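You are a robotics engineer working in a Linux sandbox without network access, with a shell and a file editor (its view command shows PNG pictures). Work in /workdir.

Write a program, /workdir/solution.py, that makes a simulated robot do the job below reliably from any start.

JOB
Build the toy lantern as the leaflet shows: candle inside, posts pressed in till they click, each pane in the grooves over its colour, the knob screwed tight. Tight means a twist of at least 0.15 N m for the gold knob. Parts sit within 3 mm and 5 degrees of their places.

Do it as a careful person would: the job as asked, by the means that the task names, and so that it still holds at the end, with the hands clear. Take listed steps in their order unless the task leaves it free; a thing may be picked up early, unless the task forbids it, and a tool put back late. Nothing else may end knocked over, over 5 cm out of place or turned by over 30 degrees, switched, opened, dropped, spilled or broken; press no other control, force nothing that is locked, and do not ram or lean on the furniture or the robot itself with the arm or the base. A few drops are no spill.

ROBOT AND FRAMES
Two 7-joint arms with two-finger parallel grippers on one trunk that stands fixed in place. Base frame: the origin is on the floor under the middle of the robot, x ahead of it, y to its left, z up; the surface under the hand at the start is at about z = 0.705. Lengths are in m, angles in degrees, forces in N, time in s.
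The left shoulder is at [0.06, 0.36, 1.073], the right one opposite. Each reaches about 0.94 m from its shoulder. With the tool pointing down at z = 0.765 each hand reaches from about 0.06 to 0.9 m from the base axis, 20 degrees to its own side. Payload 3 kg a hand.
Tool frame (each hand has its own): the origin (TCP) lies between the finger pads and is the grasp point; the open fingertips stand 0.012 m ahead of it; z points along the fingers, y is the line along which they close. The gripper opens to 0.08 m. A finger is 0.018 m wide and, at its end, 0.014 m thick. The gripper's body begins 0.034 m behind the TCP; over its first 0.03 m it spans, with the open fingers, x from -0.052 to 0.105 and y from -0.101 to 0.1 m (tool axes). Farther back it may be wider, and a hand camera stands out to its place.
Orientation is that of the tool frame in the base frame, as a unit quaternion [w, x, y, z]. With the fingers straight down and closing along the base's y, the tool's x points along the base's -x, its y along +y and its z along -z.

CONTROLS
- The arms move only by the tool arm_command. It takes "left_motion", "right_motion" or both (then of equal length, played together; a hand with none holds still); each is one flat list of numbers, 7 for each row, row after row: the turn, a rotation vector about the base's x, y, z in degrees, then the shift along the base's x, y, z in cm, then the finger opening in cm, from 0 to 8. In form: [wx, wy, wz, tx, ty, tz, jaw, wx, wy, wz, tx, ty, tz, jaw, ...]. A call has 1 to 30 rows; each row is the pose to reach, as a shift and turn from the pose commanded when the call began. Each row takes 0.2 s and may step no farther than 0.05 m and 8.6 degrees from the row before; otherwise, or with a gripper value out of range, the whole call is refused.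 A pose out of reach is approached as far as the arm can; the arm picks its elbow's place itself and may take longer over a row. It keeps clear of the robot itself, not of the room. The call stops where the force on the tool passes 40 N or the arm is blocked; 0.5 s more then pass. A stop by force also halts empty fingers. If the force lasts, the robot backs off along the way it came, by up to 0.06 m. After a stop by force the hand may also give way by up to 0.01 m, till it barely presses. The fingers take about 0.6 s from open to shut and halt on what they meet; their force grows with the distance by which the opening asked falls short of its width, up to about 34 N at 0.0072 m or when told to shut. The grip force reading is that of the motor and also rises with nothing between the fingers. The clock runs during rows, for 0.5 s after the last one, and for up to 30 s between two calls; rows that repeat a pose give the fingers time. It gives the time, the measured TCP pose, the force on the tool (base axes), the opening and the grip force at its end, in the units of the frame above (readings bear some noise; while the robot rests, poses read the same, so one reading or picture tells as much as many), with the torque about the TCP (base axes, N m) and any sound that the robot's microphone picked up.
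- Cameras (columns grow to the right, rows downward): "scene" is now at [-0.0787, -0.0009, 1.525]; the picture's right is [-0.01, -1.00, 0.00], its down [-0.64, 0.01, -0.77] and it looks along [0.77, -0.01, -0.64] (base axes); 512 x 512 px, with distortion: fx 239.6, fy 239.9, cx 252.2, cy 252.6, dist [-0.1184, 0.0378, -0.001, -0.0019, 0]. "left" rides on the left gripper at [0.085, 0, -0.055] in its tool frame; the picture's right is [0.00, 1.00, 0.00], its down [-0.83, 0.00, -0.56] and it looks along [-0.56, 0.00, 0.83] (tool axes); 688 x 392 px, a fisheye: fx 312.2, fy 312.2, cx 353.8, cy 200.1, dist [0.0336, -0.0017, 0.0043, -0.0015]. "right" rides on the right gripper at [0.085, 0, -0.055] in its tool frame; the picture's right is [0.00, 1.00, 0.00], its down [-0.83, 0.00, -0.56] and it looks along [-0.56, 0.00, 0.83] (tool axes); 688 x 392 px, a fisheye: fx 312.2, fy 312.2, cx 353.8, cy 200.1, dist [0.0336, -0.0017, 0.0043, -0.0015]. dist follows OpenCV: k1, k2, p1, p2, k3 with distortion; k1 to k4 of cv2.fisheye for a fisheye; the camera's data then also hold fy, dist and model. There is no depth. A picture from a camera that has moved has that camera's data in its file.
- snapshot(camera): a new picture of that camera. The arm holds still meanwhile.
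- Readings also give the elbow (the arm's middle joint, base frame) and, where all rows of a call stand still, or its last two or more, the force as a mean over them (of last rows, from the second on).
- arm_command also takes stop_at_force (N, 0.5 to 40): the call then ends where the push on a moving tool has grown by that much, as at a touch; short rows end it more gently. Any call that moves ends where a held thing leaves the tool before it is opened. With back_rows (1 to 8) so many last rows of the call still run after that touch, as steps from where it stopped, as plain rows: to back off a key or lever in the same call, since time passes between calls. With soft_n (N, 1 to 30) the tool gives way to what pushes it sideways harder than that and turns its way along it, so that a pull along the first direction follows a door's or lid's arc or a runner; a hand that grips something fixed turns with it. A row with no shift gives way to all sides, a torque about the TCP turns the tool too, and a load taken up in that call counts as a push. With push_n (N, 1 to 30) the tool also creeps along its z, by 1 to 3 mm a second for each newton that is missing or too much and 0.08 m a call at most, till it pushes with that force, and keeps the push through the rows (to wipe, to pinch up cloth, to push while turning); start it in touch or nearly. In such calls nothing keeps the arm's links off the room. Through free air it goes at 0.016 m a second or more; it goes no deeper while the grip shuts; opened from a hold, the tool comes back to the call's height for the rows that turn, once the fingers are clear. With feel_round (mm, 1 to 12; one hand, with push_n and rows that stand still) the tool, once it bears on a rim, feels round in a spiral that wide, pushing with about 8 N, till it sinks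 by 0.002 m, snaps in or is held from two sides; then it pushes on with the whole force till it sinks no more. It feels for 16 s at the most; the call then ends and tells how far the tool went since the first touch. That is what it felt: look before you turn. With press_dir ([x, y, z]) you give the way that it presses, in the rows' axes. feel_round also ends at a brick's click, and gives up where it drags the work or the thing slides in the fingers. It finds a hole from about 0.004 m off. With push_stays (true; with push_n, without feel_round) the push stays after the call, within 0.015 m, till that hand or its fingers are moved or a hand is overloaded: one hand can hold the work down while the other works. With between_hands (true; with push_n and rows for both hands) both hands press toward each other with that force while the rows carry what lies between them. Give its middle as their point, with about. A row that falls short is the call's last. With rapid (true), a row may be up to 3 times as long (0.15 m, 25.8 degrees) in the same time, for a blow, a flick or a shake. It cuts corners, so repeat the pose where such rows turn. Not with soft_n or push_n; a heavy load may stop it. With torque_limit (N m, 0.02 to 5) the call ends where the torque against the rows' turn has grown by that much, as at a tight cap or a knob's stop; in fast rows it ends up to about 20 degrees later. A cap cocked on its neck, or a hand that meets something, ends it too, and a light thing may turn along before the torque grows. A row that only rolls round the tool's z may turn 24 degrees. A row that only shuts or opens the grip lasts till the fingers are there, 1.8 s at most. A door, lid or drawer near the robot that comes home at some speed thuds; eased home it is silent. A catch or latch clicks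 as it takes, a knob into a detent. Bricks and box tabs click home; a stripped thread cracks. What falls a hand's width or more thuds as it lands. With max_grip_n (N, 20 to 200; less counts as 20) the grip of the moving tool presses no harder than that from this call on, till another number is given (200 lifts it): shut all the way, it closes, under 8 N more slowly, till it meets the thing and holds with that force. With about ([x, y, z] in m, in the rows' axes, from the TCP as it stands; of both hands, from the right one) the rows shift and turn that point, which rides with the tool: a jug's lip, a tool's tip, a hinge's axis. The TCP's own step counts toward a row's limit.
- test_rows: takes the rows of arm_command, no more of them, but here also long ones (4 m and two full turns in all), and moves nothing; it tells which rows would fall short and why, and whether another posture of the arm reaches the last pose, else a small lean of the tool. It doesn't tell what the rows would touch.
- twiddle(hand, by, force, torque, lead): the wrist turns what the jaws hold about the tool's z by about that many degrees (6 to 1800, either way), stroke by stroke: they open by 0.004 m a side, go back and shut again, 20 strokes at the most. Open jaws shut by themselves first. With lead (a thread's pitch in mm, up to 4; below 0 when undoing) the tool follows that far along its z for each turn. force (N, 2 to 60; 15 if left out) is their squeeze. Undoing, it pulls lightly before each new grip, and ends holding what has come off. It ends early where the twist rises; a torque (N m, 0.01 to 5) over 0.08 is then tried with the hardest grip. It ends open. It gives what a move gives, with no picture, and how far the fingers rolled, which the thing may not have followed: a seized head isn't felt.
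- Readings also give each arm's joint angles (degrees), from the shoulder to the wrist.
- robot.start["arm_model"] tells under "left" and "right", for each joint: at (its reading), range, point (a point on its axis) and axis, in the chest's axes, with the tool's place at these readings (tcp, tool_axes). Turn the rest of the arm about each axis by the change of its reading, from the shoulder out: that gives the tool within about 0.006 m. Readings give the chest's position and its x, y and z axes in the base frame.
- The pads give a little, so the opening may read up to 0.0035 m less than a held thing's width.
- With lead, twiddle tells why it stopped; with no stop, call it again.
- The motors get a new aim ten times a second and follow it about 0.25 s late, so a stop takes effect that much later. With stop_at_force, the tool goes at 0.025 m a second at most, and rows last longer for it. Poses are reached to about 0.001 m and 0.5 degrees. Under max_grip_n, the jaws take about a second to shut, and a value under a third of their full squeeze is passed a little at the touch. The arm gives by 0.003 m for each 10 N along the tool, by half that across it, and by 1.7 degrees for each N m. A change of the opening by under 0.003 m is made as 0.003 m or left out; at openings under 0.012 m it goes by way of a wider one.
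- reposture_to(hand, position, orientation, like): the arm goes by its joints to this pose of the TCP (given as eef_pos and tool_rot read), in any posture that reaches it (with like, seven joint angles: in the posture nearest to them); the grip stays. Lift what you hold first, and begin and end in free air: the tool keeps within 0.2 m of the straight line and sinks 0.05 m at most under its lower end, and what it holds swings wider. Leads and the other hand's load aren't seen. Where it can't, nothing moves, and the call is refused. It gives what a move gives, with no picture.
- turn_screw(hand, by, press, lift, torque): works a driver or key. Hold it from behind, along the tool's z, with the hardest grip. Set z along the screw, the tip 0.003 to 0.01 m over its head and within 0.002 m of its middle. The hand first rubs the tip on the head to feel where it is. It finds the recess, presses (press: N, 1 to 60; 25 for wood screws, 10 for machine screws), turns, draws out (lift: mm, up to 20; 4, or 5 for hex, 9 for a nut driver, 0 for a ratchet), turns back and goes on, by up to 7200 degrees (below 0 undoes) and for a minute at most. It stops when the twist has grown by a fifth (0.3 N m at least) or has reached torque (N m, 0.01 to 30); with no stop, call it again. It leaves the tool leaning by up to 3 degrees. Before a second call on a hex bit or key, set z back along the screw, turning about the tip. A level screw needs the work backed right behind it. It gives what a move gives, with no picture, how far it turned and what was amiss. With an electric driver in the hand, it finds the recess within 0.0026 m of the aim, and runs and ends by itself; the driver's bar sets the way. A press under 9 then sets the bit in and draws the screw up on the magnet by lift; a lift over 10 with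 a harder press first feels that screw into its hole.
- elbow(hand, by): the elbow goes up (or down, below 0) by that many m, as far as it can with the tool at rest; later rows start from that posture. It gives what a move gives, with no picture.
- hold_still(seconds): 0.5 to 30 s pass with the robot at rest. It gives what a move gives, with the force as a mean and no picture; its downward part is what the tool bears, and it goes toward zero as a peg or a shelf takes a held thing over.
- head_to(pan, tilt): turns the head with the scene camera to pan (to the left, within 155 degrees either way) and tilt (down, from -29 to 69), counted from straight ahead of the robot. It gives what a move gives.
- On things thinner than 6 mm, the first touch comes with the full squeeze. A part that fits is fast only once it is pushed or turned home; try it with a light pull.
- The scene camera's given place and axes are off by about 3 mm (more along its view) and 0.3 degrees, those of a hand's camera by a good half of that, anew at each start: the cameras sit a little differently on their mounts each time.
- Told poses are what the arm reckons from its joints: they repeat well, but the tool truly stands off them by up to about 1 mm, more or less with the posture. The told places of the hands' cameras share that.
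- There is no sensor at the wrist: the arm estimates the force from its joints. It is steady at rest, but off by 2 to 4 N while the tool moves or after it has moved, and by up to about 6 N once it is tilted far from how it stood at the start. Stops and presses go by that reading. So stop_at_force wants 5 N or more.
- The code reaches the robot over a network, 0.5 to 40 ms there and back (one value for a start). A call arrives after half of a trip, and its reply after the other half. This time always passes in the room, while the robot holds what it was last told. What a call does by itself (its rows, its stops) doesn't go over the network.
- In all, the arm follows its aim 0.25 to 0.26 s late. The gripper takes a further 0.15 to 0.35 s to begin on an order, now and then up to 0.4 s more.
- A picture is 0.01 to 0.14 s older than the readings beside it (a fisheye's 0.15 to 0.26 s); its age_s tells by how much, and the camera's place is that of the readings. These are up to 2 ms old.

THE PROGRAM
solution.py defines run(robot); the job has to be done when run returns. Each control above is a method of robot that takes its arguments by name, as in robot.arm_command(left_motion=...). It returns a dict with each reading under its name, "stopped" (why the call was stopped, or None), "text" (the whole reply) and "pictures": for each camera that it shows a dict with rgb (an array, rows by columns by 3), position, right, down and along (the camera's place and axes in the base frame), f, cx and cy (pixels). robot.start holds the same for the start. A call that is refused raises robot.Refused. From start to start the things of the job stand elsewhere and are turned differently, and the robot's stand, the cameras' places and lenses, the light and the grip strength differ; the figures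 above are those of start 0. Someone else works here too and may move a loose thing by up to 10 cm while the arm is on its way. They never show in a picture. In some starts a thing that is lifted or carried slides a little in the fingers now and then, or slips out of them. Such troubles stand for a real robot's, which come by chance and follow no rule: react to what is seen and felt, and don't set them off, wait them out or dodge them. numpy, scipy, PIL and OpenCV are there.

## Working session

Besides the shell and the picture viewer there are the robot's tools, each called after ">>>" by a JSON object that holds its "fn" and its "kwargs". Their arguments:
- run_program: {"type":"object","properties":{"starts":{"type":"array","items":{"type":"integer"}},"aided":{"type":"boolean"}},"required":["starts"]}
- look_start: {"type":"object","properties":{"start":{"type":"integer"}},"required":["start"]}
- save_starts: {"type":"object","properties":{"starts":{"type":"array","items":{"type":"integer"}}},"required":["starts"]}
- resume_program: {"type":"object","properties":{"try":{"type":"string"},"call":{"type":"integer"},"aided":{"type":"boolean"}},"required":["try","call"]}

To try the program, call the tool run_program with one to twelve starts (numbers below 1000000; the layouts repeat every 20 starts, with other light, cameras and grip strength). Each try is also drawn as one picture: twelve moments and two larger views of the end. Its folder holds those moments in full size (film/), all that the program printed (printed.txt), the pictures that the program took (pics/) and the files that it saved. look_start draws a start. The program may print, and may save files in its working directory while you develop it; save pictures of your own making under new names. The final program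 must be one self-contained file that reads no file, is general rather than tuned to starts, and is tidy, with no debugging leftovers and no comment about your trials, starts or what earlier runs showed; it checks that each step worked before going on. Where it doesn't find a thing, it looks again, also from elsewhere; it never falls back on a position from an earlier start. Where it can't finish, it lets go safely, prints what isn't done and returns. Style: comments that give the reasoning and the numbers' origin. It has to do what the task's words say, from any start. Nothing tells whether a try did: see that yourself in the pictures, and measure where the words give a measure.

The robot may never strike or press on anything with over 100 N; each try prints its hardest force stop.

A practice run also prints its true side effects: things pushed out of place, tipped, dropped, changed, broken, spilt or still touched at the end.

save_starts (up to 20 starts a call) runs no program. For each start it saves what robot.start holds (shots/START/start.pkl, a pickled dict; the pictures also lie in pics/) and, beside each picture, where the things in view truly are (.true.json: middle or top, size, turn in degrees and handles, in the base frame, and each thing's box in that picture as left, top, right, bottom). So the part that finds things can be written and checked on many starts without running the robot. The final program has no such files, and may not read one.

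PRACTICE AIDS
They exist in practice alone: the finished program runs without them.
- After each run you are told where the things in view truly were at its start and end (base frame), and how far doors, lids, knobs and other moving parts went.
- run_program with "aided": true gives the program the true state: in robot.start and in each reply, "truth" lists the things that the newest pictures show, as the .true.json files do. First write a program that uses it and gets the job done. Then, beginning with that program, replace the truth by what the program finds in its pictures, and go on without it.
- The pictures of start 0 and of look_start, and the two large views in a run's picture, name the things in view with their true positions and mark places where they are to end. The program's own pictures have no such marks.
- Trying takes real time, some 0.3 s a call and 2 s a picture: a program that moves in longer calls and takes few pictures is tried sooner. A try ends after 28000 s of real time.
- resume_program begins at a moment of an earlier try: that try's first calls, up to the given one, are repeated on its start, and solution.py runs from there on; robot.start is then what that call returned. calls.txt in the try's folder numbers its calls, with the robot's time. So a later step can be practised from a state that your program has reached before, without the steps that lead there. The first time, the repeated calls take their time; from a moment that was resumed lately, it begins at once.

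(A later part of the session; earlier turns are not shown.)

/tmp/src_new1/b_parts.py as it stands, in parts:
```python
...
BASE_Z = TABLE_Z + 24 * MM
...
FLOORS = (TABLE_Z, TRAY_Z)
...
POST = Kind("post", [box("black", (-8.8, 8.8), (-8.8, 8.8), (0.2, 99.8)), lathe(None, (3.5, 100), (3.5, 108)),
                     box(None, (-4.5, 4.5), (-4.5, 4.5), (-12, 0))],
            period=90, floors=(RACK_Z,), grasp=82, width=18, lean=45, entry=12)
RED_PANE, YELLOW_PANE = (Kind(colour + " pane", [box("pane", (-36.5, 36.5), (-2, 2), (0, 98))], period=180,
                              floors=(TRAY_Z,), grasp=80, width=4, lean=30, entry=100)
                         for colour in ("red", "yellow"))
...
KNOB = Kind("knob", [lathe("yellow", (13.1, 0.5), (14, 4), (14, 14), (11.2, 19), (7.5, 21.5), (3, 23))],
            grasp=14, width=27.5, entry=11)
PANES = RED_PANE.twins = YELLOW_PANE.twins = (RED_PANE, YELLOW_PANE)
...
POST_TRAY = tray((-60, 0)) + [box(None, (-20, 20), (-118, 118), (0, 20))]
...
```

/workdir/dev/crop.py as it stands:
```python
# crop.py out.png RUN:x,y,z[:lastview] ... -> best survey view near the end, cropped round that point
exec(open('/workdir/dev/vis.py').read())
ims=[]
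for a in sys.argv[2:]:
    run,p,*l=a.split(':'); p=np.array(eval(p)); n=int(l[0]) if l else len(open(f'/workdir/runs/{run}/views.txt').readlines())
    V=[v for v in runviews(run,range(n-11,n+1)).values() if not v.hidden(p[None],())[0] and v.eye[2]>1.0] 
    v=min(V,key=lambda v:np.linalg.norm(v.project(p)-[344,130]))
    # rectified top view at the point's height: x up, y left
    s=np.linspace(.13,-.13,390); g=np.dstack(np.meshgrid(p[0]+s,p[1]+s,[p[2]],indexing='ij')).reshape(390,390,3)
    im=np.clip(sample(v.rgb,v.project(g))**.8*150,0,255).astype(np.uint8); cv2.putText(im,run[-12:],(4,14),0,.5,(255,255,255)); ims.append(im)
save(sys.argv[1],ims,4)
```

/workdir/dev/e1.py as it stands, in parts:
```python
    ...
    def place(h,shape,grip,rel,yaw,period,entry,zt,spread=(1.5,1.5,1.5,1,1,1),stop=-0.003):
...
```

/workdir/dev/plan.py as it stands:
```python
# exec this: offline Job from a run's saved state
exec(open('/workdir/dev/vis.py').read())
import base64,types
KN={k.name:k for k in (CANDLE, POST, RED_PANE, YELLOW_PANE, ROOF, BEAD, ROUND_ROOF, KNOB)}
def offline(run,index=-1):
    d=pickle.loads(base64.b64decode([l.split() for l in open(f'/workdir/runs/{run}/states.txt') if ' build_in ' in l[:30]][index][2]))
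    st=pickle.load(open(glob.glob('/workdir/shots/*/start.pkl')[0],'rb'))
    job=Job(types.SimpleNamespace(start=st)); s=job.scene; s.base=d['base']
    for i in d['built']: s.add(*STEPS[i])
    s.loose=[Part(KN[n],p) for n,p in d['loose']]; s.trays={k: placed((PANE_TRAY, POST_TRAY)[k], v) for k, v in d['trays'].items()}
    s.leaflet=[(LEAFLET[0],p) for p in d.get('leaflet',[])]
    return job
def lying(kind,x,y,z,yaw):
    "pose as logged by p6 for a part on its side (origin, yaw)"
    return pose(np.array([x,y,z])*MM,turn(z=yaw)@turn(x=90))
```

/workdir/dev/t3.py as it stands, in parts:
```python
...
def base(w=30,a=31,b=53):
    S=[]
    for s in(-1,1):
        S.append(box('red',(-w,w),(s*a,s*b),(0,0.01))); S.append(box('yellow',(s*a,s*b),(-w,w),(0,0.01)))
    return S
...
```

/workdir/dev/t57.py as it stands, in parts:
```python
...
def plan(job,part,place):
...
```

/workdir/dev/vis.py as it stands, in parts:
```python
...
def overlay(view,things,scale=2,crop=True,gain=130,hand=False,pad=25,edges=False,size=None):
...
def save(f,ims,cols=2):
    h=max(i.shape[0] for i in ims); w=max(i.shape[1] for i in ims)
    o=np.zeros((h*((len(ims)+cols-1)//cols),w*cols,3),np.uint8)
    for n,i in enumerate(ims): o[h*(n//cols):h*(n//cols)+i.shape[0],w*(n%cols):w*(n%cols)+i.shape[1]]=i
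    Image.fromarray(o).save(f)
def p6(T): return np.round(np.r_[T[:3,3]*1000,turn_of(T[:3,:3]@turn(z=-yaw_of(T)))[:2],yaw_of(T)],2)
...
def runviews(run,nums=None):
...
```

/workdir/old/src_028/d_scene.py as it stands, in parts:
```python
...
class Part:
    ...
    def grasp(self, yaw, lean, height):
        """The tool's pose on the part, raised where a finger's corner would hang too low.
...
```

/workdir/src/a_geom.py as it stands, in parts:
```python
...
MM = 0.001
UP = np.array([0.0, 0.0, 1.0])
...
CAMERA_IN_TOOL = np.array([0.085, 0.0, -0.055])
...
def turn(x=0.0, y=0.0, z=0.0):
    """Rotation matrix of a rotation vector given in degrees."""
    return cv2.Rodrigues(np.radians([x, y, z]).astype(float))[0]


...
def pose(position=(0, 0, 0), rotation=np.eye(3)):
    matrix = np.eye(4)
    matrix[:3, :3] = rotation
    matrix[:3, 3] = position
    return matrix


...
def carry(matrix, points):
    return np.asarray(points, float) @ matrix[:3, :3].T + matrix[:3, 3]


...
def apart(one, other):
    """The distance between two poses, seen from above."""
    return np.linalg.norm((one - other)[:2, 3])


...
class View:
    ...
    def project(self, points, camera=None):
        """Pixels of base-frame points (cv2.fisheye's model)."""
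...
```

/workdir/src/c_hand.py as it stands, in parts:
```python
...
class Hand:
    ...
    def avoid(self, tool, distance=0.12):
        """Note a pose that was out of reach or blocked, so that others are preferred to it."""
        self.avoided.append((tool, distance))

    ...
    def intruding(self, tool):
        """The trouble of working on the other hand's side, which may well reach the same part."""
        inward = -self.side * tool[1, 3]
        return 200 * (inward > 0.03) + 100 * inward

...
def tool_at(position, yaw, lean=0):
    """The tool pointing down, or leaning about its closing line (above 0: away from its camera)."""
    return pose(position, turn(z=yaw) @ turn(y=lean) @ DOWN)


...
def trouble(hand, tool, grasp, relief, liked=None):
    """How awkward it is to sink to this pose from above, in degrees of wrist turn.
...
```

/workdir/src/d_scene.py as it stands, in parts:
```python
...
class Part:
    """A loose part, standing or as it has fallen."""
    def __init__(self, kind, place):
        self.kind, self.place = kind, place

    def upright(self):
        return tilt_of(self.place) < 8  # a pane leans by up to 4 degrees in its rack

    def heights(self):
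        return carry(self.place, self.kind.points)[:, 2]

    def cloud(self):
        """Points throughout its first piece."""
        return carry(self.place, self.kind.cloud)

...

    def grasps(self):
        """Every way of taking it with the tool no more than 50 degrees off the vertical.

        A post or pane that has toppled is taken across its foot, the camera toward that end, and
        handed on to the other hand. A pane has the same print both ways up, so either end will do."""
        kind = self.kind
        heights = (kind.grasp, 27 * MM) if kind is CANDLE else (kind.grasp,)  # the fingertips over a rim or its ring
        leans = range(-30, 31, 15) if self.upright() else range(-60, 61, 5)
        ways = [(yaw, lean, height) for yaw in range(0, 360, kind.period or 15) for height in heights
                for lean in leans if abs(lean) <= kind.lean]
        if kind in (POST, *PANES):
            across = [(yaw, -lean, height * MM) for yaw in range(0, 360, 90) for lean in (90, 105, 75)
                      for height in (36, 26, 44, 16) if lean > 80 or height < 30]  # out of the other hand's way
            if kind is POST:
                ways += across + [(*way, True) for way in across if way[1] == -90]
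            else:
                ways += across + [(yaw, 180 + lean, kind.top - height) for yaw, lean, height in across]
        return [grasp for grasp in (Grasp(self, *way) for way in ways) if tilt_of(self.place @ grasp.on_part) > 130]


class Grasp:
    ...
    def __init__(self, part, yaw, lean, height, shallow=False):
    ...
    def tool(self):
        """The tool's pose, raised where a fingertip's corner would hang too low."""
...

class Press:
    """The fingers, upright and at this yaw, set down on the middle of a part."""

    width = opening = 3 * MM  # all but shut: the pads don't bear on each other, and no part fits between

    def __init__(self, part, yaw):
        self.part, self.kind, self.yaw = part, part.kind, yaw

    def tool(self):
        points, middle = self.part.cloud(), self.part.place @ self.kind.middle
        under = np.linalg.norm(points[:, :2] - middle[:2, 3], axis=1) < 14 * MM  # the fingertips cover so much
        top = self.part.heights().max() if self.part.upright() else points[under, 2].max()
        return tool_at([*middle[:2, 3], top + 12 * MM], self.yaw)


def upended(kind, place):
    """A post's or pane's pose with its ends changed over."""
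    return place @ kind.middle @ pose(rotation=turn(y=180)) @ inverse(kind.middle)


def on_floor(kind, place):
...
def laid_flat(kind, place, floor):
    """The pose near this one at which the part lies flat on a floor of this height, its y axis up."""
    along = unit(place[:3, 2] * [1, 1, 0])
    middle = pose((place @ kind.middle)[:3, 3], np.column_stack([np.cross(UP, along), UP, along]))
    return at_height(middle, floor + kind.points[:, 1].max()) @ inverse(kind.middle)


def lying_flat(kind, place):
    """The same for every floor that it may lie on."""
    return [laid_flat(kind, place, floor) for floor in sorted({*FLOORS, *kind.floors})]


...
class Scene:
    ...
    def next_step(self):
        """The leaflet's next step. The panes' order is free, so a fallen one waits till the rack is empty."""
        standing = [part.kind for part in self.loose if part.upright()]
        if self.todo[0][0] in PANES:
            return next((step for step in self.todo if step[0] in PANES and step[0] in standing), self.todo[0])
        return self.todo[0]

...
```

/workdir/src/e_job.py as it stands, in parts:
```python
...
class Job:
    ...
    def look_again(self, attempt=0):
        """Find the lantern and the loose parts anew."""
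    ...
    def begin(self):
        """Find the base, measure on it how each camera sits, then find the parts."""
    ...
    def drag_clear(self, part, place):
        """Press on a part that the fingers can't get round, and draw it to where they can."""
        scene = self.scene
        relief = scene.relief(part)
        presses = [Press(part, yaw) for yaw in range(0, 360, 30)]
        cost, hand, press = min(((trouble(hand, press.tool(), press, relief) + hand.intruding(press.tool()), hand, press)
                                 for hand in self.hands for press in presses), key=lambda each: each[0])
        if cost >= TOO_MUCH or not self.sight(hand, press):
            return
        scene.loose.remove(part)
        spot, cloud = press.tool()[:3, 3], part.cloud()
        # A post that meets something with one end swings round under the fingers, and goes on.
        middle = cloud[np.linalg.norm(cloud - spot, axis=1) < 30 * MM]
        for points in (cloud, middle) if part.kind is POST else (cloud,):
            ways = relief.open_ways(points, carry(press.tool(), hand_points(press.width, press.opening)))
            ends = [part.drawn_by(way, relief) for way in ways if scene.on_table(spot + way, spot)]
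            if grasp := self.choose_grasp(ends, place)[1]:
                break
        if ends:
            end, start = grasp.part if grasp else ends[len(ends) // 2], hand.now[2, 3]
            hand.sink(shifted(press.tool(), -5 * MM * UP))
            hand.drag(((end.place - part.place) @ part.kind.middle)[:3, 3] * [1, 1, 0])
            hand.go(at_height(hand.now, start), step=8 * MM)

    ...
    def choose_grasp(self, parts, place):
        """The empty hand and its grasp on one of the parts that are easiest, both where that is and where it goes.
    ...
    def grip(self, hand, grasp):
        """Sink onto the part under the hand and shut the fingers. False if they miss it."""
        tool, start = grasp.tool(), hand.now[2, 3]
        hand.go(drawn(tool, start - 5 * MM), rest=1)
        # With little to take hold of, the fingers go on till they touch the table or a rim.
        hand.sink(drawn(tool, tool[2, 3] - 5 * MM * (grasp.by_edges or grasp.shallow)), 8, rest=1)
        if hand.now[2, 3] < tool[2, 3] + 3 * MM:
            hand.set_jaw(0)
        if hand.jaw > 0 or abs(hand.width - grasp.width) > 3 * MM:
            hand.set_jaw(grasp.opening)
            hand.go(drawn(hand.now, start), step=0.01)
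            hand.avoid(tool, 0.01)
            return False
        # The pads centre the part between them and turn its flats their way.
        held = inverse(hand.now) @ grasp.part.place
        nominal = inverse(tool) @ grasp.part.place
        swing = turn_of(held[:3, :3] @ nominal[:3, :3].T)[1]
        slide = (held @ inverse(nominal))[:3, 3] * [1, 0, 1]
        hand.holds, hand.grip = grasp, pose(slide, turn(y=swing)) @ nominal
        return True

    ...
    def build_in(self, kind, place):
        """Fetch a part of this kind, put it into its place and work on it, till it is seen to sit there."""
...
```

```bash
cd /workdir && for r in 559; do echo == $r;  awk '/> build_in/{n++} {a[n]=a[n] "\n" $0} END{print a[n]}' runs/053_start$r/log.txt | grep -E '^(   refine|> drag|> grip|< grip|> sight|DROP|< find_parts)|passed its limit' | sed -E 's/ G [0-9.]+ E.*//' | cut -c1-170 | head -60; done
```

```text
== 559
> sight right knob
   refine knob [186] [517.3 169.1 710.0 0.0 0.0 0.0] d [0.1 -0.0 -0.0 0.0 0.0 0.0] 0.93
   refine knob [186, 187] [517.3 169.2 709.9 0.0 0.0 0.0] d [0.0 0.1 -0.1 0.0 0.0 0.0] 0.79
> grip right knob
< grip False 
< find_parts True knob[520.4 169.4 710.0 0.0 0.0 0.0] trays 2
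> sight left knob
   refine knob [196] [521.3 167.1 705.0 0.0 0.0 0.0] d [0.9 -2.3 -5.0 0.0 0.0 0.0] 0.85
   refine knob [196, 197] [519.8 169.1 710.3 0.0 0.0 0.0] d [-1.6 2.0 5.3 0.0 0.0 0.0] 0.73
   refine knob [197, 198] [519.8 169.1 710.4 0.0 0.0 0.0] d [0.1 0.1 0.1 0.0 0.0 0.0] 0.65
> grip left knob
< grip False 
< find_parts True knob[521.5 169.3 710.3 0.0 0.0 0.0] trays 2
> drag_clear knob 
> sight left knob
   refine knob [207] [521.1 169.1 710.0 0.0 0.0 0.0] d [-0.4 -0.2 -0.3 0.0 0.0 0.0] 0.85
   refine knob [207, 208] [521.7 168.8 710.2 0.0 0.0 0.0] d [0.6 -0.3 0.2 0.0 0.0 0.0] 0.78
    c925 t1390 l [529.8 167.4 745.5 -0.1 0.0 -30.1] F -1.4 1.6 -0.9 Tz -0.16 w 2.6 row 5 (left hand): the force on the tool passed its limit at 40 N (the readings are fro
< find_parts True knob[522.6 168.8 710.0 0.0 0.0 0.0] trays 2
> drag_clear knob 
> sight left knob
   refine knob [217] [522.4 168.4 710.0 0.0 0.0 0.0] d [-0.2 -0.4 -0.0 0.0 0.0 0.0] 0.92
   refine knob [217, 218] [522.5 168.6 710.2 0.0 0.0 0.0] d [0.1 0.3 0.2 0.0 0.0 0.0] 0.81
    c966 t1465 l [530.2 166.1 746.7 -0.1 -0.1 -30.0] F -1.1 -0.3 -1.1 Tz -0.26 w 3.6 row 5 (left hand): the force on the tool passed its limit at 40 N (the readings are f
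< find_parts True knob[524.1 169.1 710.0 0.0 0.0 0.0] trays 2
> drag_clear knob 
> sight left knob
   refine knob [227] [523.8 167.1 705.0 0.0 0.0 0.0] d [-0.3 -2.0 -5.1 0.0 0.0 0.0] 0.89
   refine knob [227, 228] [523.5 168.7 710.4 0.0 0.0 0.0] d [-0.3 1.6 5.4 0.0 0.0 0.0] 0.88
   refine knob [228, 229] [524.4 168.4 710.1 0.0 0.0 0.0] d [0.9 -0.3 -0.3 0.0 0.0 0.0] 0.89
< find_parts True knob[576.3 155.1 710.0 0.0 0.0 0.0] trays 2
> sight right knob
   refine knob [238] [577.5 156.1 705.0 0.0 0.0 0.0] d [1.2 1.0 -5.0 0.0 0.0 0.0] 1.00
   refine knob [238, 239] [576.9 154.8 709.9 0.0 0.0 0.0] d [-0.5 -1.3 4.9 0.0 0.0 0.0] 0.93
> grip right knob
< grip True 
DROP knob at row 7 of 6
< find_parts True knob[631.0 -166.8 710.3 0.0 0.0 0.0] trays 2
> drag_clear knob 
< find_parts True knob[631.1 -167.0 710.2 0.0 0.0 0.0] trays 2
> drag_clear knob 
< find_parts True knob[631.2 -166.8 710.2 0.0 0.0 0.0] trays 2
> drag_clear knob 
< find_parts True knob[631.0 -167.3 710.4 0.0 0.0 0.0] trays 2
> drag_clear knob 
< find_parts True knob[631.1 -166.6 710.2 0.0 0.0 0.0] trays 2
> sight right knob
   refine knob [280] [631.1 -166.8 710.0 0.0 0.0 0.0] d [0.0 -0.2 -0.2 0.0 0.0 0.0] 0.73
   refine knob [280, 281] [631.1 -166.8 710.0 0.0 0.0 0.0] d [-0.0 -0.0 -0.0 0.0 0.0 0.0] 0.18
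< find_parts True knob[631.2 -167.0 710.3 0.0 0.0 0.0] trays 2
> drag_clear knob 
< find_parts True knob[631.1 -166.9 710.4 0.0 0.0 0.0] trays 2
> sight right knob
   refine knob [298] [630.0 -165.3 705.0 0.0 0.0 0.0] d [-1.0 1.6 -5.4 0.0 0.0 0.0] 0.73
   refine knob [298, 299] [632.7 -165.5 715.3 1.8 -12.5 -0.2] d [2.7 -0.3 10.3 1.8 -12.5 -0.2] 0.64
   refine knob [299, 300] [632.5 -165.2 716.3 1.8 -13.5 -0.2] d [0.1 0.4 1.0 0.1 -1.0 -0.0] 0.62
< find_parts True knob[631.2 -166.8 710.1 0.0 0.0 0.0] trays 2
> drag_clear knob 
< find_parts True knob[631.1 -166.9 710.1 0.0 0.0 0.0] trays 2
> drag_clear knob 
```

```bash
cd /workdir && awk '/> build_in/{n++} {a[n]=a[n] "\n" $0} END{print a[n]}' runs/053_start559/log.txt | sed -E 's/ E [0-9]+ J.*//' | awk '/> grip/{p=1} /< grip/{print; p=0} /> drag_clear/{k++} p && k<1' | cut -c1-190; awk '/> build_in/{n++} {a[n]=a[n] "\n" $0} END{print a[n]}' runs/053_start559/log.txt | grep -E '^    c92[2-6] ' | cut -c1-520; python3 dev/crop.py /tmp/c.png 053_start559:0.52,0.169,.72:195; python3 - <<'E'
exec(open('/workdir/dev/plan.py').read())
job=offline('053_start559'); s=job.scene
print({k:p6(v[0][1]) for k,v in s.trays.items()}, p6(s.base))
V=runviews('053_start559',[186,187,196,197,198])
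ims=[overlay(v,[(KNOB.shape,pose([.5195,.169,.710]))],size=380,pad=90) for v in V.values()]
V=runviews('053_start559',range(188,196))
v=min(V.values(),key=lambda v:np.linalg.norm(v.project(np.array([.55,.25,.71]))-[344,130]))
save('/tmp/d.png',ims,3)
save('/tmp/e.png',[overlay(v,[(POST_TRAY,s.trays[1][0][1])],scale=2,crop=False)],1)
E
```

```text
> grip right knob
    c837 t1242 r [516.3 169.3 755.0 -0.2 0.2 89.9] F -0.1 0.5 -0.4 Tz -0.01 w 45.7    G 0.1
    c838 t1244 r [517.5 169.4 723.8 0.0 0.2 89.9] F -0.6 0.0 0.2 Tz 0.04 w 45.7    G 0.0
    c839 t1250 r [517.6 169.5 723.6 -0.1 0.2 90.3] F -1.2 0.9 -0.2 Tz 0.22 w 31.6    G 24.3
    c840 t1251 r [517.5 169.6 723.7 -0.1 -0.2 89.8] F 0.4 0.9 -0.9 Tz 0.01 w 45.6    G 0.1
    c841 t1252 r [517.3 168.8 759.5 -0.1 -0.2 89.8] F 1.0 0.1 -1.7 Tz -0.13 w 45.6    G 0.2
< grip False 
> grip left knob
    c880 t1304 l [520.3 168.8 756.1 -15.0 -0.1 -89.8] F 0.4 -1.7 -1.0 Tz -0.05 w 46.1    G 0.1
    c881 t1306 l [519.9 169.5 725.5 -15.0 -0.1 -89.8] F -1.2 1.2 -1.3 Tz -0.14 w 46.1    G 0.1
    c882 t1311 l [519.6 169.5 725.4 -15.0 0.1 -89.8] F -1.3 0.7 -0.4 Tz 0.0 w 31.6    G 23.8
    c883 t1312 l [519.7 169.5 725.4 -15.0 0.1 -90.2] F 0.0 0.8 0.0 Tz -0.16 w 45.6    G 0.1
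    c884 t1314 l [519.2 169.4 759.9 -15.0 0.2 -90.0] F 0.4 -0.5 -0.6 Tz -0.2 w 45.6    G 0.1
< grip False 
< grip True 
    c923 t1388 l [522.4 169.1 745.4 -0.1 0.0 -30.1] F -1.0 0.1 0.1 Tz -0.11 w 2.6 row 10 (left hand): TOUCH   G 0.1 E 127 J -111 -42 141 129 59 29 -48
    c924 t1389 l [522.5 169.0 745.4 -0.1 -0.1 -30.1] F -3.0 0.9 6.1 Tz -0.11 w 2.6    G 0.0 E 127 J -112 -42 141 129 59 29 -48
    c925 t1390 l [529.8 167.4 745.5 -0.1 0.0 -30.1] F -1.4 1.6 -0.9 Tz -0.16 w 2.6 row 5 (left hand): the force on the tool passed its limit at 40 N (the readings are from after the stop)   G 0.2 E 126 J -112 -42 140 128 59 30 -48
    c926 t1391 l [529.4 167.1 758.8 -0.1 -0.1 -30.1] F -0.3 -0.5 -2.9 Tz -0.02 w 2.6    G 0.0 E 127 J -110 -41 139 129 57 31 -47
{1: array([705.1 , 239.54, 705.  ,   0.  ,   0.  ,   0.01]), 0: array([ 643.86, -250.34,  705.  ,    0.  ,    0.  ,   -1.21])} [718.16 -77.2  728.67   0.05   0.1    7.06]
```

View /tmp/d.png

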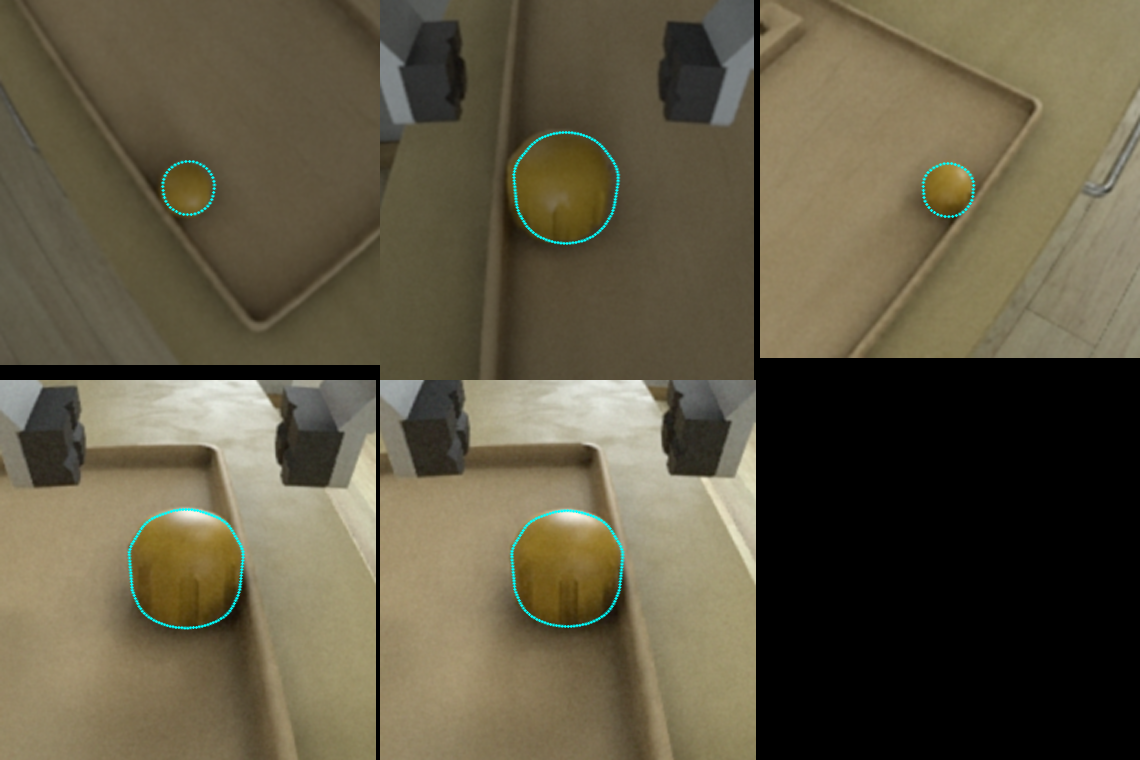

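View /tmp/e.png

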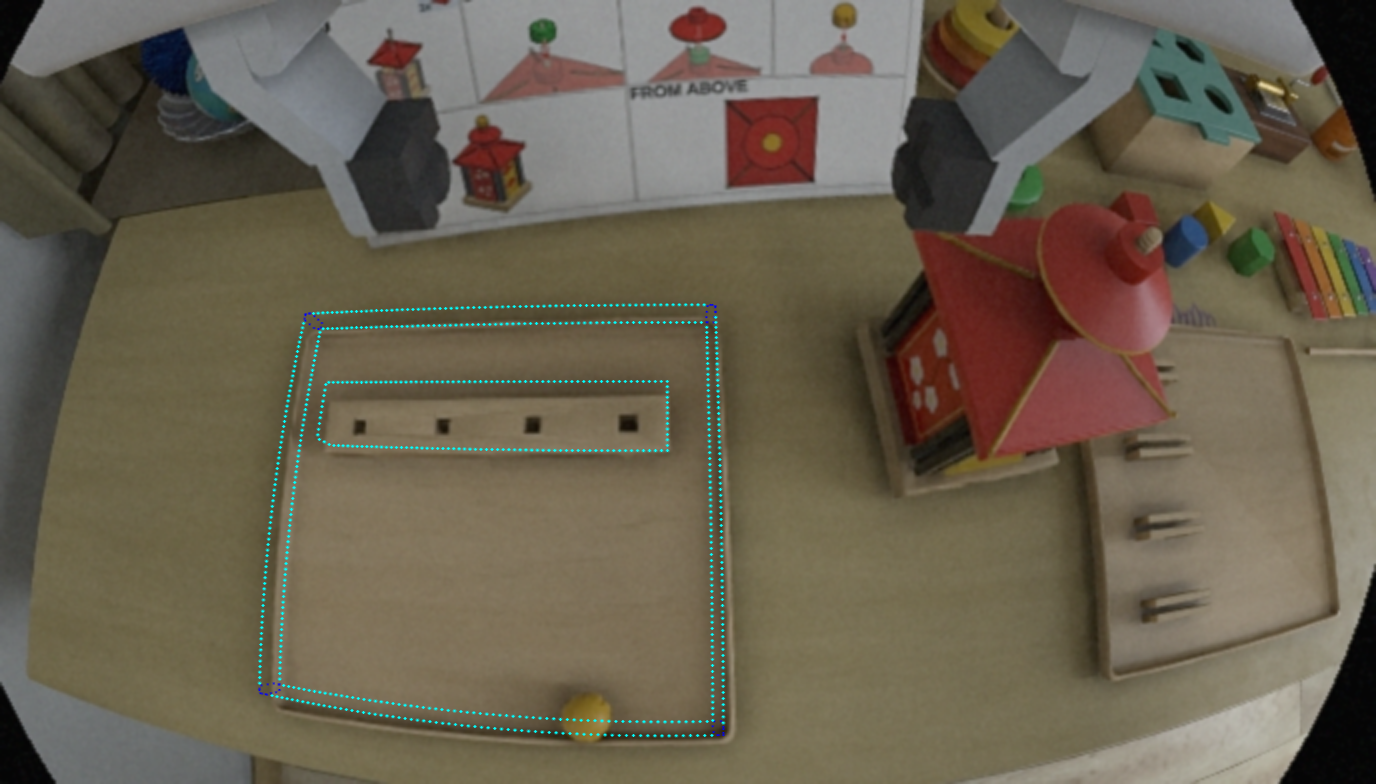

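```bash
cd /workdir && cat dev/t57.py; cat > dev/t58.py <<'E'
# replay drag planning on the stuck states of run 053
exec(open('/workdir/dev/plan.py').read())
import time
def case(run,kind,place,base,keep=lambda p:True):
    job=offline(run); s=job.scene; s.base=pose([base[0]*MM,base[1]*MM,BASE_Z],turn(z=base[2]))
    old=[p for p in s.loose if p.kind is kind]; s.loose.remove(old[0]) if len(old)==1 else s.loose.remove(min(old,key=lambda p:apart(p.place,place)))
    part=Part(kind,place); s.loose.append(part)
    st=[p for k,p in s.todo if k is kind][0]
    return job,part,st
def P6(x,y,z,a,b,yaw): return pose(np.array([x,y,z])*MM,turn(a,b,0)@np.eye(3)@turn(z=yaw) if 0 else turn(a,b,0)@turn(z=yaw))
CASES={'551a':('053_start551',POST,lying(POST,673.4,-26.6,713.8,-126.4),(609.6,-85.2,-42.5)),
 '551b':('053_start551',POST,lying(POST,700.1,-20.1,713.8,-124.4),(609.6,-85.2,-42.5)),
 '551c':('053_start551',POST,lying(POST,647.3,-14.2,713.8,-121.8),(609.6,-85.2,-42.5)),
 '554a':('053_start554',POST,lying(POST,587.9,-3.6,713.8,69.1),(618.8,-113.9,-42.1)),
 '554c':('053_start554',POST,lying(POST,574.8,-1.7,713.8,69.8),(618.8,-113.9,-42.1)),
 '557':('053_start557',RED_PANE,P6(653.3,-142.1,721.8,19,12.9,123.4)@pose(rotation=turn(x=90)),(606,-67.2,-56.5)),
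 '556':('053_start556',KNOB,P6(413.6,10.8,705,0,0,0),(487.3,36.1,-80.7)),
 '559':('053_start559',KNOB,P6(631.1,-166.8,710,0,0,0),(717.6,-76.9,7.3))}
if __name__=='__main__':
  for name,c in CASES.items():
    if sys.argv[1:] and name not in sys.argv[1:]: continue
    job,part,st=case(*c); s=job.scene
    log=[]
    job.sight=lambda h,p:(log.append((h.name,p.yaw,getattr(p,'lean',0),np.round(p.tool()[:3,3]*1e3).tolist())),True)[1]
    for h in job.hands:
        h.sink=lambda *a,**k:True; h.go=lambda *a,**k:True; h.drag=lambda way:log.append(np.round(way[:2]*1e3).tolist())
    cg=job.choose_grasp
    def cg2(parts,place):
        r=cg(parts,place); log.append((len(parts),r[1] and (r[1].lean,round(r[1].height*1e3),r[1].shallow))); return r
    job.choose_grasp=cg2
    t=time.time(); g=job.choose_grasp([part],st)[1]
    if not g: job.drag_clear(part,st)
    print(name,np.round((part.place@part.kind.middle)[:3,3]*1e3),log,round(time.time()-t,1))
E
python3 dev/t58.py
```

```text
# coverage of the grasp/drag planner for posts lying flat round the rack
exec(open('/workdir/dev/plan.py').read())
import time
rng=np.random.default_rng(int(sys.argv[1])); res={}
def plan(job,part,place):
    s=job.scene; out=[]
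    for k in range(4):
        h,g=job.choose_grasp([part],place)
        if g: return out+[('shallow' if g.shallow else 'direct' if not g.handed_on else 'deep')]
        ways=[]
        job.sight=lambda *a:True
        for h in job.hands: h.sink=h.go=lambda *a,**k:0; h.drag=ways.append
        job.drag_clear(part,place)
        if not ways: return out+['NOWAY' if part not in s.loose else 'NOPRESS']
        part=Part(POST,shifted(part.place,ways[0])); s.loose.append(part); out.append(f'drag{np.linalg.norm(ways[0])*1e3:.0f}')
    return out+['FAIL']
for i in range(int(sys.argv[2])):
    run=f'046_start53{rng.choice([0,1,2,4,5,6,7,8,9])}'; job=offline(run,4); s=job.scene
    posts=s.racked_posts(); s.loose.remove(posts[0]); row=s.trays[1][0][1]; solid=[t for t in s.things()]
    zone=rng.choice(['gap','main','rack'],p=[.5,.45,.05])
    while True:
        x={'gap':rng.uniform(29,61),'main':rng.uniform(-110,-29),'rack':rng.uniform(-15,15)}[zone]
        mid=row@pose([x*MM,rng.uniform(-110,110)*MM,0],turn(z=rng.uniform(0,360))@turn(x=90))
        P=laid_flat(POST,mid@inverse(POST.middle),RACK_Z if zone=='rack' else TRAY_Z); pts=carry(P,np.concatenate([POST.cloud,POST.points]))
        if min(pc.distance(carry(inverse(at),pts)).min() for pc,at in solid)>0: break
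    part=Part(POST,P); s.loose.append(part); t=time.time(); r=plan(job,part,s.todo[0][1])
    rel=inverse(row)@P@POST.middle
    res[(str(zone),r[-1],len(r)-1)]=res.get((str(zone),r[-1],len(r)-1),0)+1
    if r[-1].isupper() or len(r)>2: print(run,len(posts)-1,zone,(rel[:2,3]*1e3).round(),round(yaw_of(rel)),r,f'{time.time()-t:.0f}s',flush=True)
print(sorted(res.items()))
551a [633.   3. 714.] [(1, None), ('left', 240, 0, [633.0, 3.0, 734.0]), (43, None), (96, (-90, 44, True)), [29.0, 8.0]] 6.2
551b [659.   8. 714.] [(1, None), ('left', 300, 0, [659.0, 8.0, 734.0]), (54, None), (87, None), [-12.0, -3.0]] 6.3
551c [605.  12. 714.] [(1, None), ('left', 270, 0, [605.0, 12.0, 734.0]), (8, None), (28, None), [8.0, 4.0]] 1.6
554a [635. -21. 714.] [(1, None), ('right', 90, 0, [635.0, -21.0, 734.0]), (11, None), (38, None), [-6.0, 6.0]] 2.2
554c [622. -19. 714.] [(1, None)] 0.1
557 [ 694. -115.  722.] [(1, None)] 0.1
556 [414.  11. 716.] [(1, None)] 0.4
559 [ 631. -167.  721.] [(1, None)] 0.4
```

```bash
cd /workdir && cat dev/t51.py; awk '/> build_in/{n++} {a[n]=a[n] "\n" $0} END{print a[n]}' runs/053_start555/log.txt | grep -E '^(   refine|> drag|> grip|< grip|> sight|DROP|< find_parts|> study|< study)' | cut -c1-130 | head -24
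```

```text
# regression set for re-surveys: python3 dev/t51.py OUT [filter]
import os
exec(open('/workdir/dev/vis.py').read().replace('/workdir/src/',os.environ.get('SRC','/workdir/src')+'/'))
import time,base64,re
TN={'candle':'toy candle','post':'lantern post','red pane':'red picture pane','yellow pane':'yellow picture pane','square roof':'square lantern roof','bead':'green lantern bead','round roof':'round lantern roof','knob':'gold knob'}
KN={k.name:k for k in (CANDLE, POST, RED_PANE, YELLOW_PANE, ROOF, BEAD, ROUND_ROOF, KNOB)}
def cases(d):
    views=[json.loads(l) for l in open(d+'/views.txt')]
    if len(views[0])==4:
        cs=[int(m[1]) for m in map(re.compile(r'    c(\d+) ').match,open(d+'/log.txt')) if m]
        gaps=sorted(set(range(1,max(cs)+2))-set(cs))
        views=[v+[g] for v,g in zip(views,gaps)]
    truth=[json.loads(l) for l in open(d+'/truth.txt')]
    states=[(int(l.split()[0]),pickle.loads(base64.b64decode(l.split()[2]))) for l in open(d+'/states.txt')]
    call=0; start=None; out=[]; began=False
    for l in open(d+'/log.txt'):
        m=re.match(r'    c(\d+) ',l)
        if m: call=int(m[1])
        if l.startswith('> build_in'): began=True
        if l.startswith('> survey'): start=call
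        if l.startswith('> find_parts') and began and len(views[0])>4:
            ns=[v[0] for v in views if start<v[4]<=call+1]
            T={}
            for c,t in truth:
                if start+2<c<=call+1:
                    for o in t:
                        if o[0] in TN.values() and o[1][2]>.6:
                            for k in [k for k in T if k[0]==o[0] and np.linalg.norm(np.subtract(k[1],o[1]))<.004]: del T[k]
                            T[(o[0],tuple(o[1]))]=o
            st=[s for c,s in states if c<=start][-1]
            out.append((ns,list(T.values()),st))
    return views,out
def first_scene(d,views):
    M={v[1]:v[3] for v in views}
    fv=list(runviews(d,range(1,9)).values()); [v.set_mount(np.array(M[views[i][1]])) for i,v in enumerate(fv)]
    sc=Scene(); sc.find_lantern(fv); sc.find_parts(fv); sc.remember(fv); return sc
if __name__=='__main__':
  tot=np.zeros(3,int); ims=[]
  for d in [d for a in sys.argv[1:] for d in sorted(glob.glob(f'/workdir/runs/{a}*'))]:
    if not os.path.exists(d+'/truth.txt') or '> begin' not in open(d+'/log.txt').read(): continue
    views,cs=cases(d); s0=None; seen={}
    for ns,T,st in cs:
        if len(ns)<4: continue
        built=range(st['built']) if isinstance(st['built'],int) else st['built']
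        if os.environ.get('PANES') and not any('pane' in o[0] and o[3]>10 for o in T): continue
        key=(len(built),tuple(sorted((o[0],round(o[1][0],2),round(o[1][1],2)) for o in T if o[3]>10)))
        seen[key]=seen.get(key,0)+1
        if seen[key]>2 or not key[1] and (seen[key]>1 or os.environ.get('FALLEN')): continue
        s0=s0 or first_scene(d,views)
        sc=Scene(); sc.first_views,sc.first_parts,sc.trays,sc.base=s0.first_views,s0.first_parts,s0.trays,st['base']
        for i in built: sc.add(*STEPS[i])
        sc.loose=[Part(KN[n],p) for n,p in st['loose']]
        V=list(runviews(d,ns).values()); t0=time.time(); ok=sc.find_lantern(V); sc.find_parts(V); dt=time.time()-t0
        T=list(T)
        for k,p in sc.built:
            c=carry(sc.base@p,(k.points.min(0)+k.points.max(0))/2)
            c_=[(np.linalg.norm(np.array(o[1])-c),i) for i,o in enumerate(T) if o[0]==TN[k.name]]
            if c_ and min(c_)[0]<.02: T.pop(min(c_)[1])
        msg=[]
        for p in sc.loose:
            pts=p.kind.points; c=carry(p.place,(pts.min(0)+pts.max(0))/2)
            c_=[(np.linalg.norm(np.array(o[1])-c),i) for i,o in enumerate(T) if o[0]==TN[p.kind.name]]
            e,k=min(c_) if c_ else (9,None)
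            o=T.pop(k) if e<.02 else None
            tl=tilt_of(p.place)
            if o is None: msg.append(f'FALSE {p.kind.name} {np.round(c*1000)} tilt {tl:.0f}'); tot[1]+=1
            elif e>.008 or min(abs(o[3]-tl),abs(180-o[3]-tl))>10: msg.append(f'POOR {p.kind.name} {np.round(c*1000)} err {e*1000:.0f} tilt {tl:.0f}/{o[3]}'); tot[1]+=0
            elif o[3]>10: tot[0]+=1
        for o in T:
            if any(k.name==[n for n in TN if TN[n]==o[0]][0] for k,_ in sc.todo): msg.append(f'MISSED {o[0]} {o[1]} tilt {o[3]}'); tot[2]+=1
        if msg: print(os.path.basename(d),f'v{ns[0]}-{ns[-1]} built {len(built)} {dt:.0f}s',' | '.join(msg),flush=True)
  print('fallen found, false, missed',tot)
> sight right candle
   refine candle [15] [349.0 -132.1 704.9 0.0 0.0 0.0] d [0.4 0.6 -0.0 0.0 0.0 0.0] 1.00
   refine candle [15, 16] [349.0 -131.9 705.1 0.0 0.0 0.0] d [0.0 0.2 0.2 0.0 0.0 0.0] 0.98
> grip right candle
< grip True 
DROP candle at row 5 of 4
< find_parts False post[546.0 195.9 725.9 0.0 0.0 93.9] post[554.2 75.7 725.8 0.0 0.0 -86.1] post[542.0 255.6 725.9 0.0 0.0 -86.1]
< find_parts False post[541.9 255.7 726.0 0.0 0.0 93.9] post[550.0 136.0 725.8 0.0 0.0 93.9] post[554.2 75.8 725.7 0.0 0.0 93.9] p
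< find_parts True candle[439.1 -119.4 737.4 -6.6 62.9 -14.1]FALLEN post[550.3 135.5 726.1 0.0 0.0 -86.3] post[554.3 76.0 725.9 0.0
> study candle
   refine candle [46, 47, 48] [437.4 -116.3 743.4 10.5 74.8 -29.8] d [-6.4 2.0 1.8 5.9 13.4 0.7] 0.44
< study False 
< find_parts False post[542.3 255.1 726.0 0.0 0.0 93.6] post[553.7 75.8 726.1 0.0 0.0 93.6] post[549.6 135.6 725.9 0.0 0.0 93.5] p
> study yellow pane
   refine yellow pane [57, 58, 59] [400.4 -310.8 709.9 -0.2 1.5 89.8] d [-7.3 -4.6 -4.7 -3.4 5.1 0.1] 0.89
< study True 
< find_parts False post[545.9 195.9 725.8 0.0 0.0 94.0] post[542.1 255.6 726.0 0.0 0.0 93.9] post[550.2 136.1 725.9 0.0 0.0 93.9] 
< find_parts True candle[439.3 -119.5 736.9 -7.8 61.1 -13.7]FALLEN post[550.2 135.4 726.1 0.0 0.0 -86.4] post[554.2 76.0 726.0 0.0
> study candle
   refine candle [76, 77, 78] [437.5 -116.2 742.5 8.5 72.7 -27.2] d [-6.1 2.2 1.9 6.9 13.1 0.8] 0.41
< study False 
< find_parts False post[542.4 255.3 725.9 0.0 0.0 93.6] post[553.7 75.8 726.1 0.0 0.0 93.6] post[549.8 135.7 725.9 0.0 0.0 93.5] p
< find_parts False post[550.1 135.8 725.9 0.0 0.0 -86.2] post[554.1 75.7 725.8 0.0 0.0 -86.2] post[542.1 255.5 726.0 0.0 0.0 -86.2
< find_parts False post[546.3 195.4 725.8 0.0 0.0 93.8] post[542.7 255.5 725.8 0.0 0.0 93.7] post[550.3 135.4 726.1 0.0 0.0 93.6] 
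```

```bash
cd /workdir && python3 - <<'E'
import re
def sub(f,a,b):
    s=open(f).read(); assert s.count(a)==1,(f,a,s.count(a)); open(f,'w').write(s.replace(a,b))
sub('src/d_scene.py','''    """The same for every floor that it may lie on."""
    return [laid_flat(kind, place, floor) for floor in sorted({*FLOORS, *kind.floors})]''',
'''    """The same for every floor that it may lie on."""
    return [laid_flat(kind, place, floor) for floor in sorted({*FLOORS, *kind.floors, BASE_Z})]''')
sub('src/d_scene.py','''    """The fingers, upright and at this yaw, set down on the middle of a part."""
''','''    """The fingers at this yaw and lean, set down on the middle of a part. A lean keeps the hand off the lantern."""
''')
sub('src/d_scene.py','''    def __init__(self, part, yaw):
        self.part, self.kind, self.yaw = part, part.kind, yaw
''','''    def __init__(self, part, yaw, lean):
        self.part, self.kind, self.yaw, self.lean = part, part.kind, yaw, lean
''')
sub('src/d_scene.py','''        return tool_at([*middle[:2, 3], top + 12 * MM], self.yaw)
''','''        lowest = np.array([9 * np.sign(self.lean), 0, 12]) * MM  # the fingertips' end, or its lower edge
        return tool_at([*middle[:2, 3], top], self.yaw, self.lean) @ pose(-lowest)
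''')
sub('src/e_job.py','''        presses = [Press(part, yaw) for yaw in range(0, 360, 30)]
''','''        presses = [Press(part, yaw, lean) for yaw in range(0, 360, 30) for lean in (0, 25, -25, 45, -45)]
''')
sub('src/e_job.py','''        spot, cloud = press.tool()[:3, 3], part.cloud()
''','''        spot, cloud = (part.place @ part.kind.middle)[:3, 3], part.cloud()
''')
sub('src/e_job.py','''np.linalg.norm(cloud - spot, axis=1) < 30 * MM]''','''np.linalg.norm(cloud - spot, axis=1) < 28 * MM]''')
sub('src/e_job.py','''            end, start = grasp.part if grasp else ends[len(ends) // 2], hand.now[2, 3]
''','''            farthest = max(ends, key=lambda end: apart(end.place @ end.kind.middle, scene.base))
            end, start = grasp.part if grasp else farthest, hand.now[2, 3]
''')
sub('src/e_job.py','''            hand.avoid(tool, 0.01)
            return False
''','''            for each, yaw in itertools.product(self.hands, (0, 180)):  # the next try closes along another line
                each.avoid(tool @ pose(rotation=turn(z=yaw)), 0.01)
            return False
''')
E
python3 - <<'E'
exec(open('/workdir/dev/vis.py').read())
for lean in (25,-25):
    t=tool_at([0,0,0],0,lean); print(lean,[(x,round(carry(t,[x*MM,0,12*MM])[2]*1e3,1)) for x in (-9,9)], carry(t,CAMERA_IN_TOOL))
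E
python3 dev/t58.py; python3 dev/t51.py 053_start555
```

```text
25 [(-9, np.float64(-14.7)), (9, np.float64(-7.1))] [-0.05379216  0.          0.08576948]
-25 [(-9, np.float64(-7.1)), (9, np.float64(-14.7))] [-0.10028017  0.          0.01392438]
551a [633.   3. 714.] [(1, None), ('left', 240, 0, [633.0, 3.0, 734.0]), (43, None), (91, (-90, 44, True)), [29.0, 8.0]] 6.1
551b [659.   8. 714.] [(1, None), ('left', 300, 0, [659.0, 8.0, 734.0]), (54, None), (83, None), [8.0, 8.0]] 6.0
551c [605.  12. 714.] [(1, None), ('left', 270, 0, [605.0, 12.0, 734.0]), (8, None), (21, None), [60.0, 0.0]] 1.4
554a [635. -21. 714.] [(1, None), ('right', 90, 0, [635.0, -21.0, 734.0]), (11, None), (34, None), [14.0, 4.0]] 2.1
554c [622. -19. 714.] [(1, None)] 0.2
557 [ 694. -115.  722.] [(1, None), ('right', 120, -25, [701.0, -127.0, 735.0]), (22, None), [0.0, -15.0]] 1.2
556 [414.  11. 716.] [(1, None)] 0.4
559 [ 631. -167.  721.] [(1, None), ('right', 30, -25, [620.0, -173.0, 740.0]), (94, (0, 14, False)), [-73.0, 42.0]] 17.0
053_start555 v29-37 built 0 36s MISSED toy candle [0.46, -0.114, 0.747] tilt 91
fallen found, false, missed [1 0 1]
```

```bash
cd /workdir && python3 - <<'E'
def sub(f,a,b):
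    s=open(f).read(); assert s.count(a)==1,(f,a,s.count(a)); open(f,'w').write(s.replace(a,b))
s=open('src/d_scene.py').read()
a=s.index('class Press:'); b=s.index('def upended')
s=s[:a]+'''class Press:
    """The fingers at this yaw and lean, set down on a part so far along it from its middle."""

    width = opening = 3 * MM  # all but shut: the pads don't bear on each other, and no part fits between

    def __init__(self, part, yaw, lean, along):
        self.part, self.kind, self.yaw, self.lean, self.along = part, part.kind, yaw, lean, along

    def spot(self):
        return carry(self.part.place @ self.kind.middle, self.along * UP)

    def tool(self):
        points, spot = self.part.cloud(), self.spot()
        under = np.linalg.norm(points[:, :2] - spot[:2], axis=1) < 14 * MM  # the fingertips cover so much
        top = self.part.heights().max() if self.part.upright() else points[under, 2].max()
        lowest = np.array([-9 * np.sign(self.lean), 0, 12]) * MM  # the fingertips' end, or its lower edge
        return tool_at([*spot[:2], top], self.yaw, self.lean) @ pose(-lowest)


'''+s[b:]
open('src/d_scene.py','w').write(s)
sub('src/d_scene.py','''    def grasps(self):
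''','''    def presses(self):
        """Every way of pressing on it. Beside the lantern the hand has to lean away, or to go toward one end."""
        ends = (0, 25 * MM, -25 * MM) if self.kind in (POST, *PANES) else (0,)
        return [Press(self, *way) for way in itertools.product(range(0, 360, 30), (0, 20, -20, 35, -35, 50, 65), ends)]

    def grasps(self):
''')
sub('src/e_job.py','''        presses = [Press(part, yaw, lean) for yaw in range(0, 360, 30) for lean in (0, 25, -25, 45, -45)]
        cost, hand, press = min(((trouble(hand, press.tool(), press, relief) + hand.intruding(press.tool()), hand, press)
                                 for hand in self.hands for press in presses), key=lambda each: each[0])
''','''        choices = [(trouble(hand, press.tool(), press, relief) + hand.intruding(press.tool()) + 4 * abs(press.along) / MM,
                    hand, press) for hand in self.hands for press in part.presses()]
        cost, hand, press = min(choices, key=lambda each: each[0])
''')
sub('src/e_job.py','''        spot, cloud = (part.place @ part.kind.middle)[:3, 3], part.cloud()
''','''        spot, cloud = press.spot(), part.cloud()
''')
E
sed -i 's/getattr(p,.lean.,0),/p.lean,p.along,/' dev/t58.py; python3 dev/t58.py; sed -n '/def drag_clear/,/def choose_seat/p' src/e_job.py
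```

```text
551a [633.   3. 714.] [(1, None), ('left', 240, 0, 0, [633.0, 3.0, 734.0]), (43, None), (91, (-90, 44, True)), [29.0, 8.0]] 6.4
551b [659.   8. 714.] [(1, None), ('left', 300, 0, 0, [659.0, 8.0, 734.0]), (54, None), (83, None), [8.0, 8.0]] 6.4
551c [605.  12. 714.] [(1, None), ('left', 270, 20, 0.025, [584.0, 30.0, 737.0]), (8, None), (26, (-90, 26, False)), [-120.0, 0.0]] 2.1
554a [635. -21. 714.] [(1, None), ('right', 60, 0, 0.025, [658.0, -30.0, 735.0]), (27, None), (93, None), [29.0, 8.0]] 5.9
554c [622. -19. 714.] [(1, None), ('left', 240, 0, 0.025, [645.0, -28.0, 735.0]), (6, None), (67, None), [-6.0, 10.0]] 3.9
557 [ 694. -115.  722.] [(1, None), ('right', 120, -35, 0, [694.0, -115.0, 743.0]), (22, None), [0.0, -15.0]] 1.6
556 [414.  11. 716.] [(1, None), ('left', 180, 65, 0, [407.0, 11.0, 741.0]), (108, (0, 14, False)), [-85.0, 85.0]] 21.3
559 [ 631. -167.  721.] [(1, None), ('right', 180, 50, 0, [628.0, -167.0, 748.0]), (100, (0, 14, False)), [-73.0, 42.0]] 19.7
    def drag_clear(self, part, place):
        """Press on a part that the fingers can't get round, and draw it to where they can."""
        scene = self.scene
        relief = scene.relief(part)
        choices = [(trouble(hand, press.tool(), press, relief) + hand.intruding(press.tool()) + 4 * abs(press.along) / MM,
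                    hand, press) for hand in self.hands for press in part.presses()]
        cost, hand, press = min(choices, key=lambda each: each[0])
        if cost >= TOO_MUCH or not self.sight(hand, press):
            return
        scene.loose.remove(part)
        spot, cloud = press.spot(), part.cloud()
        # A post that meets something with one end swings round under the fingers, and goes on.
        middle = cloud[np.linalg.norm(cloud - spot, axis=1) < 28 * MM]
        for points in (cloud, middle) if part.kind is POST else (cloud,):
            ways = relief.open_ways(points, carry(press.tool(), hand_points(press.width, press.opening)))
            ends = [part.drawn_by(way, relief) for way in ways if scene.on_table(spot + way, spot)]
            if grasp := self.choose_grasp(ends, place)[1]:
                break
        if ends:
            farthest = max(ends, key=lambda end: apart(end.place @ end.kind.middle, scene.base))
            end, start = grasp.part if grasp else farthest, hand.now[2, 3]
            hand.sink(shifted(press.tool(), -5 * MM * UP))
            hand.drag(((end.place - part.place) @ part.kind.middle)[:3, 3] * [1, 1, 0])
            hand.go(at_height(hand.now, start), step=8 * MM)

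    def choose_seat(self, hand, grasp, grip, place, relief):
```

```bash
cd /workdir && sed -i 's/(0, 20, -20, 35, -35, 50, 65)/(0, 20, -20, 35, -35, 50)/' src/d_scene.py && for r in 551 554 555 559 557; do echo $r $(grep ' build_in ' runs/053_start$r/states.txt | tail -1 | cut -d' ' -f1) $(awk '/> build_in/{n++} {a[n]=a[n] "\n" $0} END{print a[n]}' runs/053_start$r/log.txt | awk '/^    c/{c=$1} /^DROP/{d=1} /> survey/&&d{printf "%s ", c}' | cut -c1-70); done; cat > dev/e11.py <<'E'

# resumed later than the saved state: look again first, and build only the next step or two
_b0 = Job.build
def _b1(job):
    job.begin(); job.look_again()
    job.build_in(*job.scene.next_step())
Job.build = _b1
E
python3 dev/resume.py 053_start551 $(grep ' build_in ' runs/053_start551/states.txt | tail -1 | cut -d' ' -f1) dev/e11.py
```

```text
551 373
554 490
555 46 c71 c102 c127 c164 c201 c225 c262 c288 c314 c340 c368 c394 c431
559 825 c1062 c1085 c1109 c1135 c1163 c1198 c1225 c1268 c1293 c1319 c1347 c137
557 517
[('46', 'build_in'), ('158', 'build_in'), ('235', 'build_in'), ('262', 'build_in'), ('373', 'build_in')]
```

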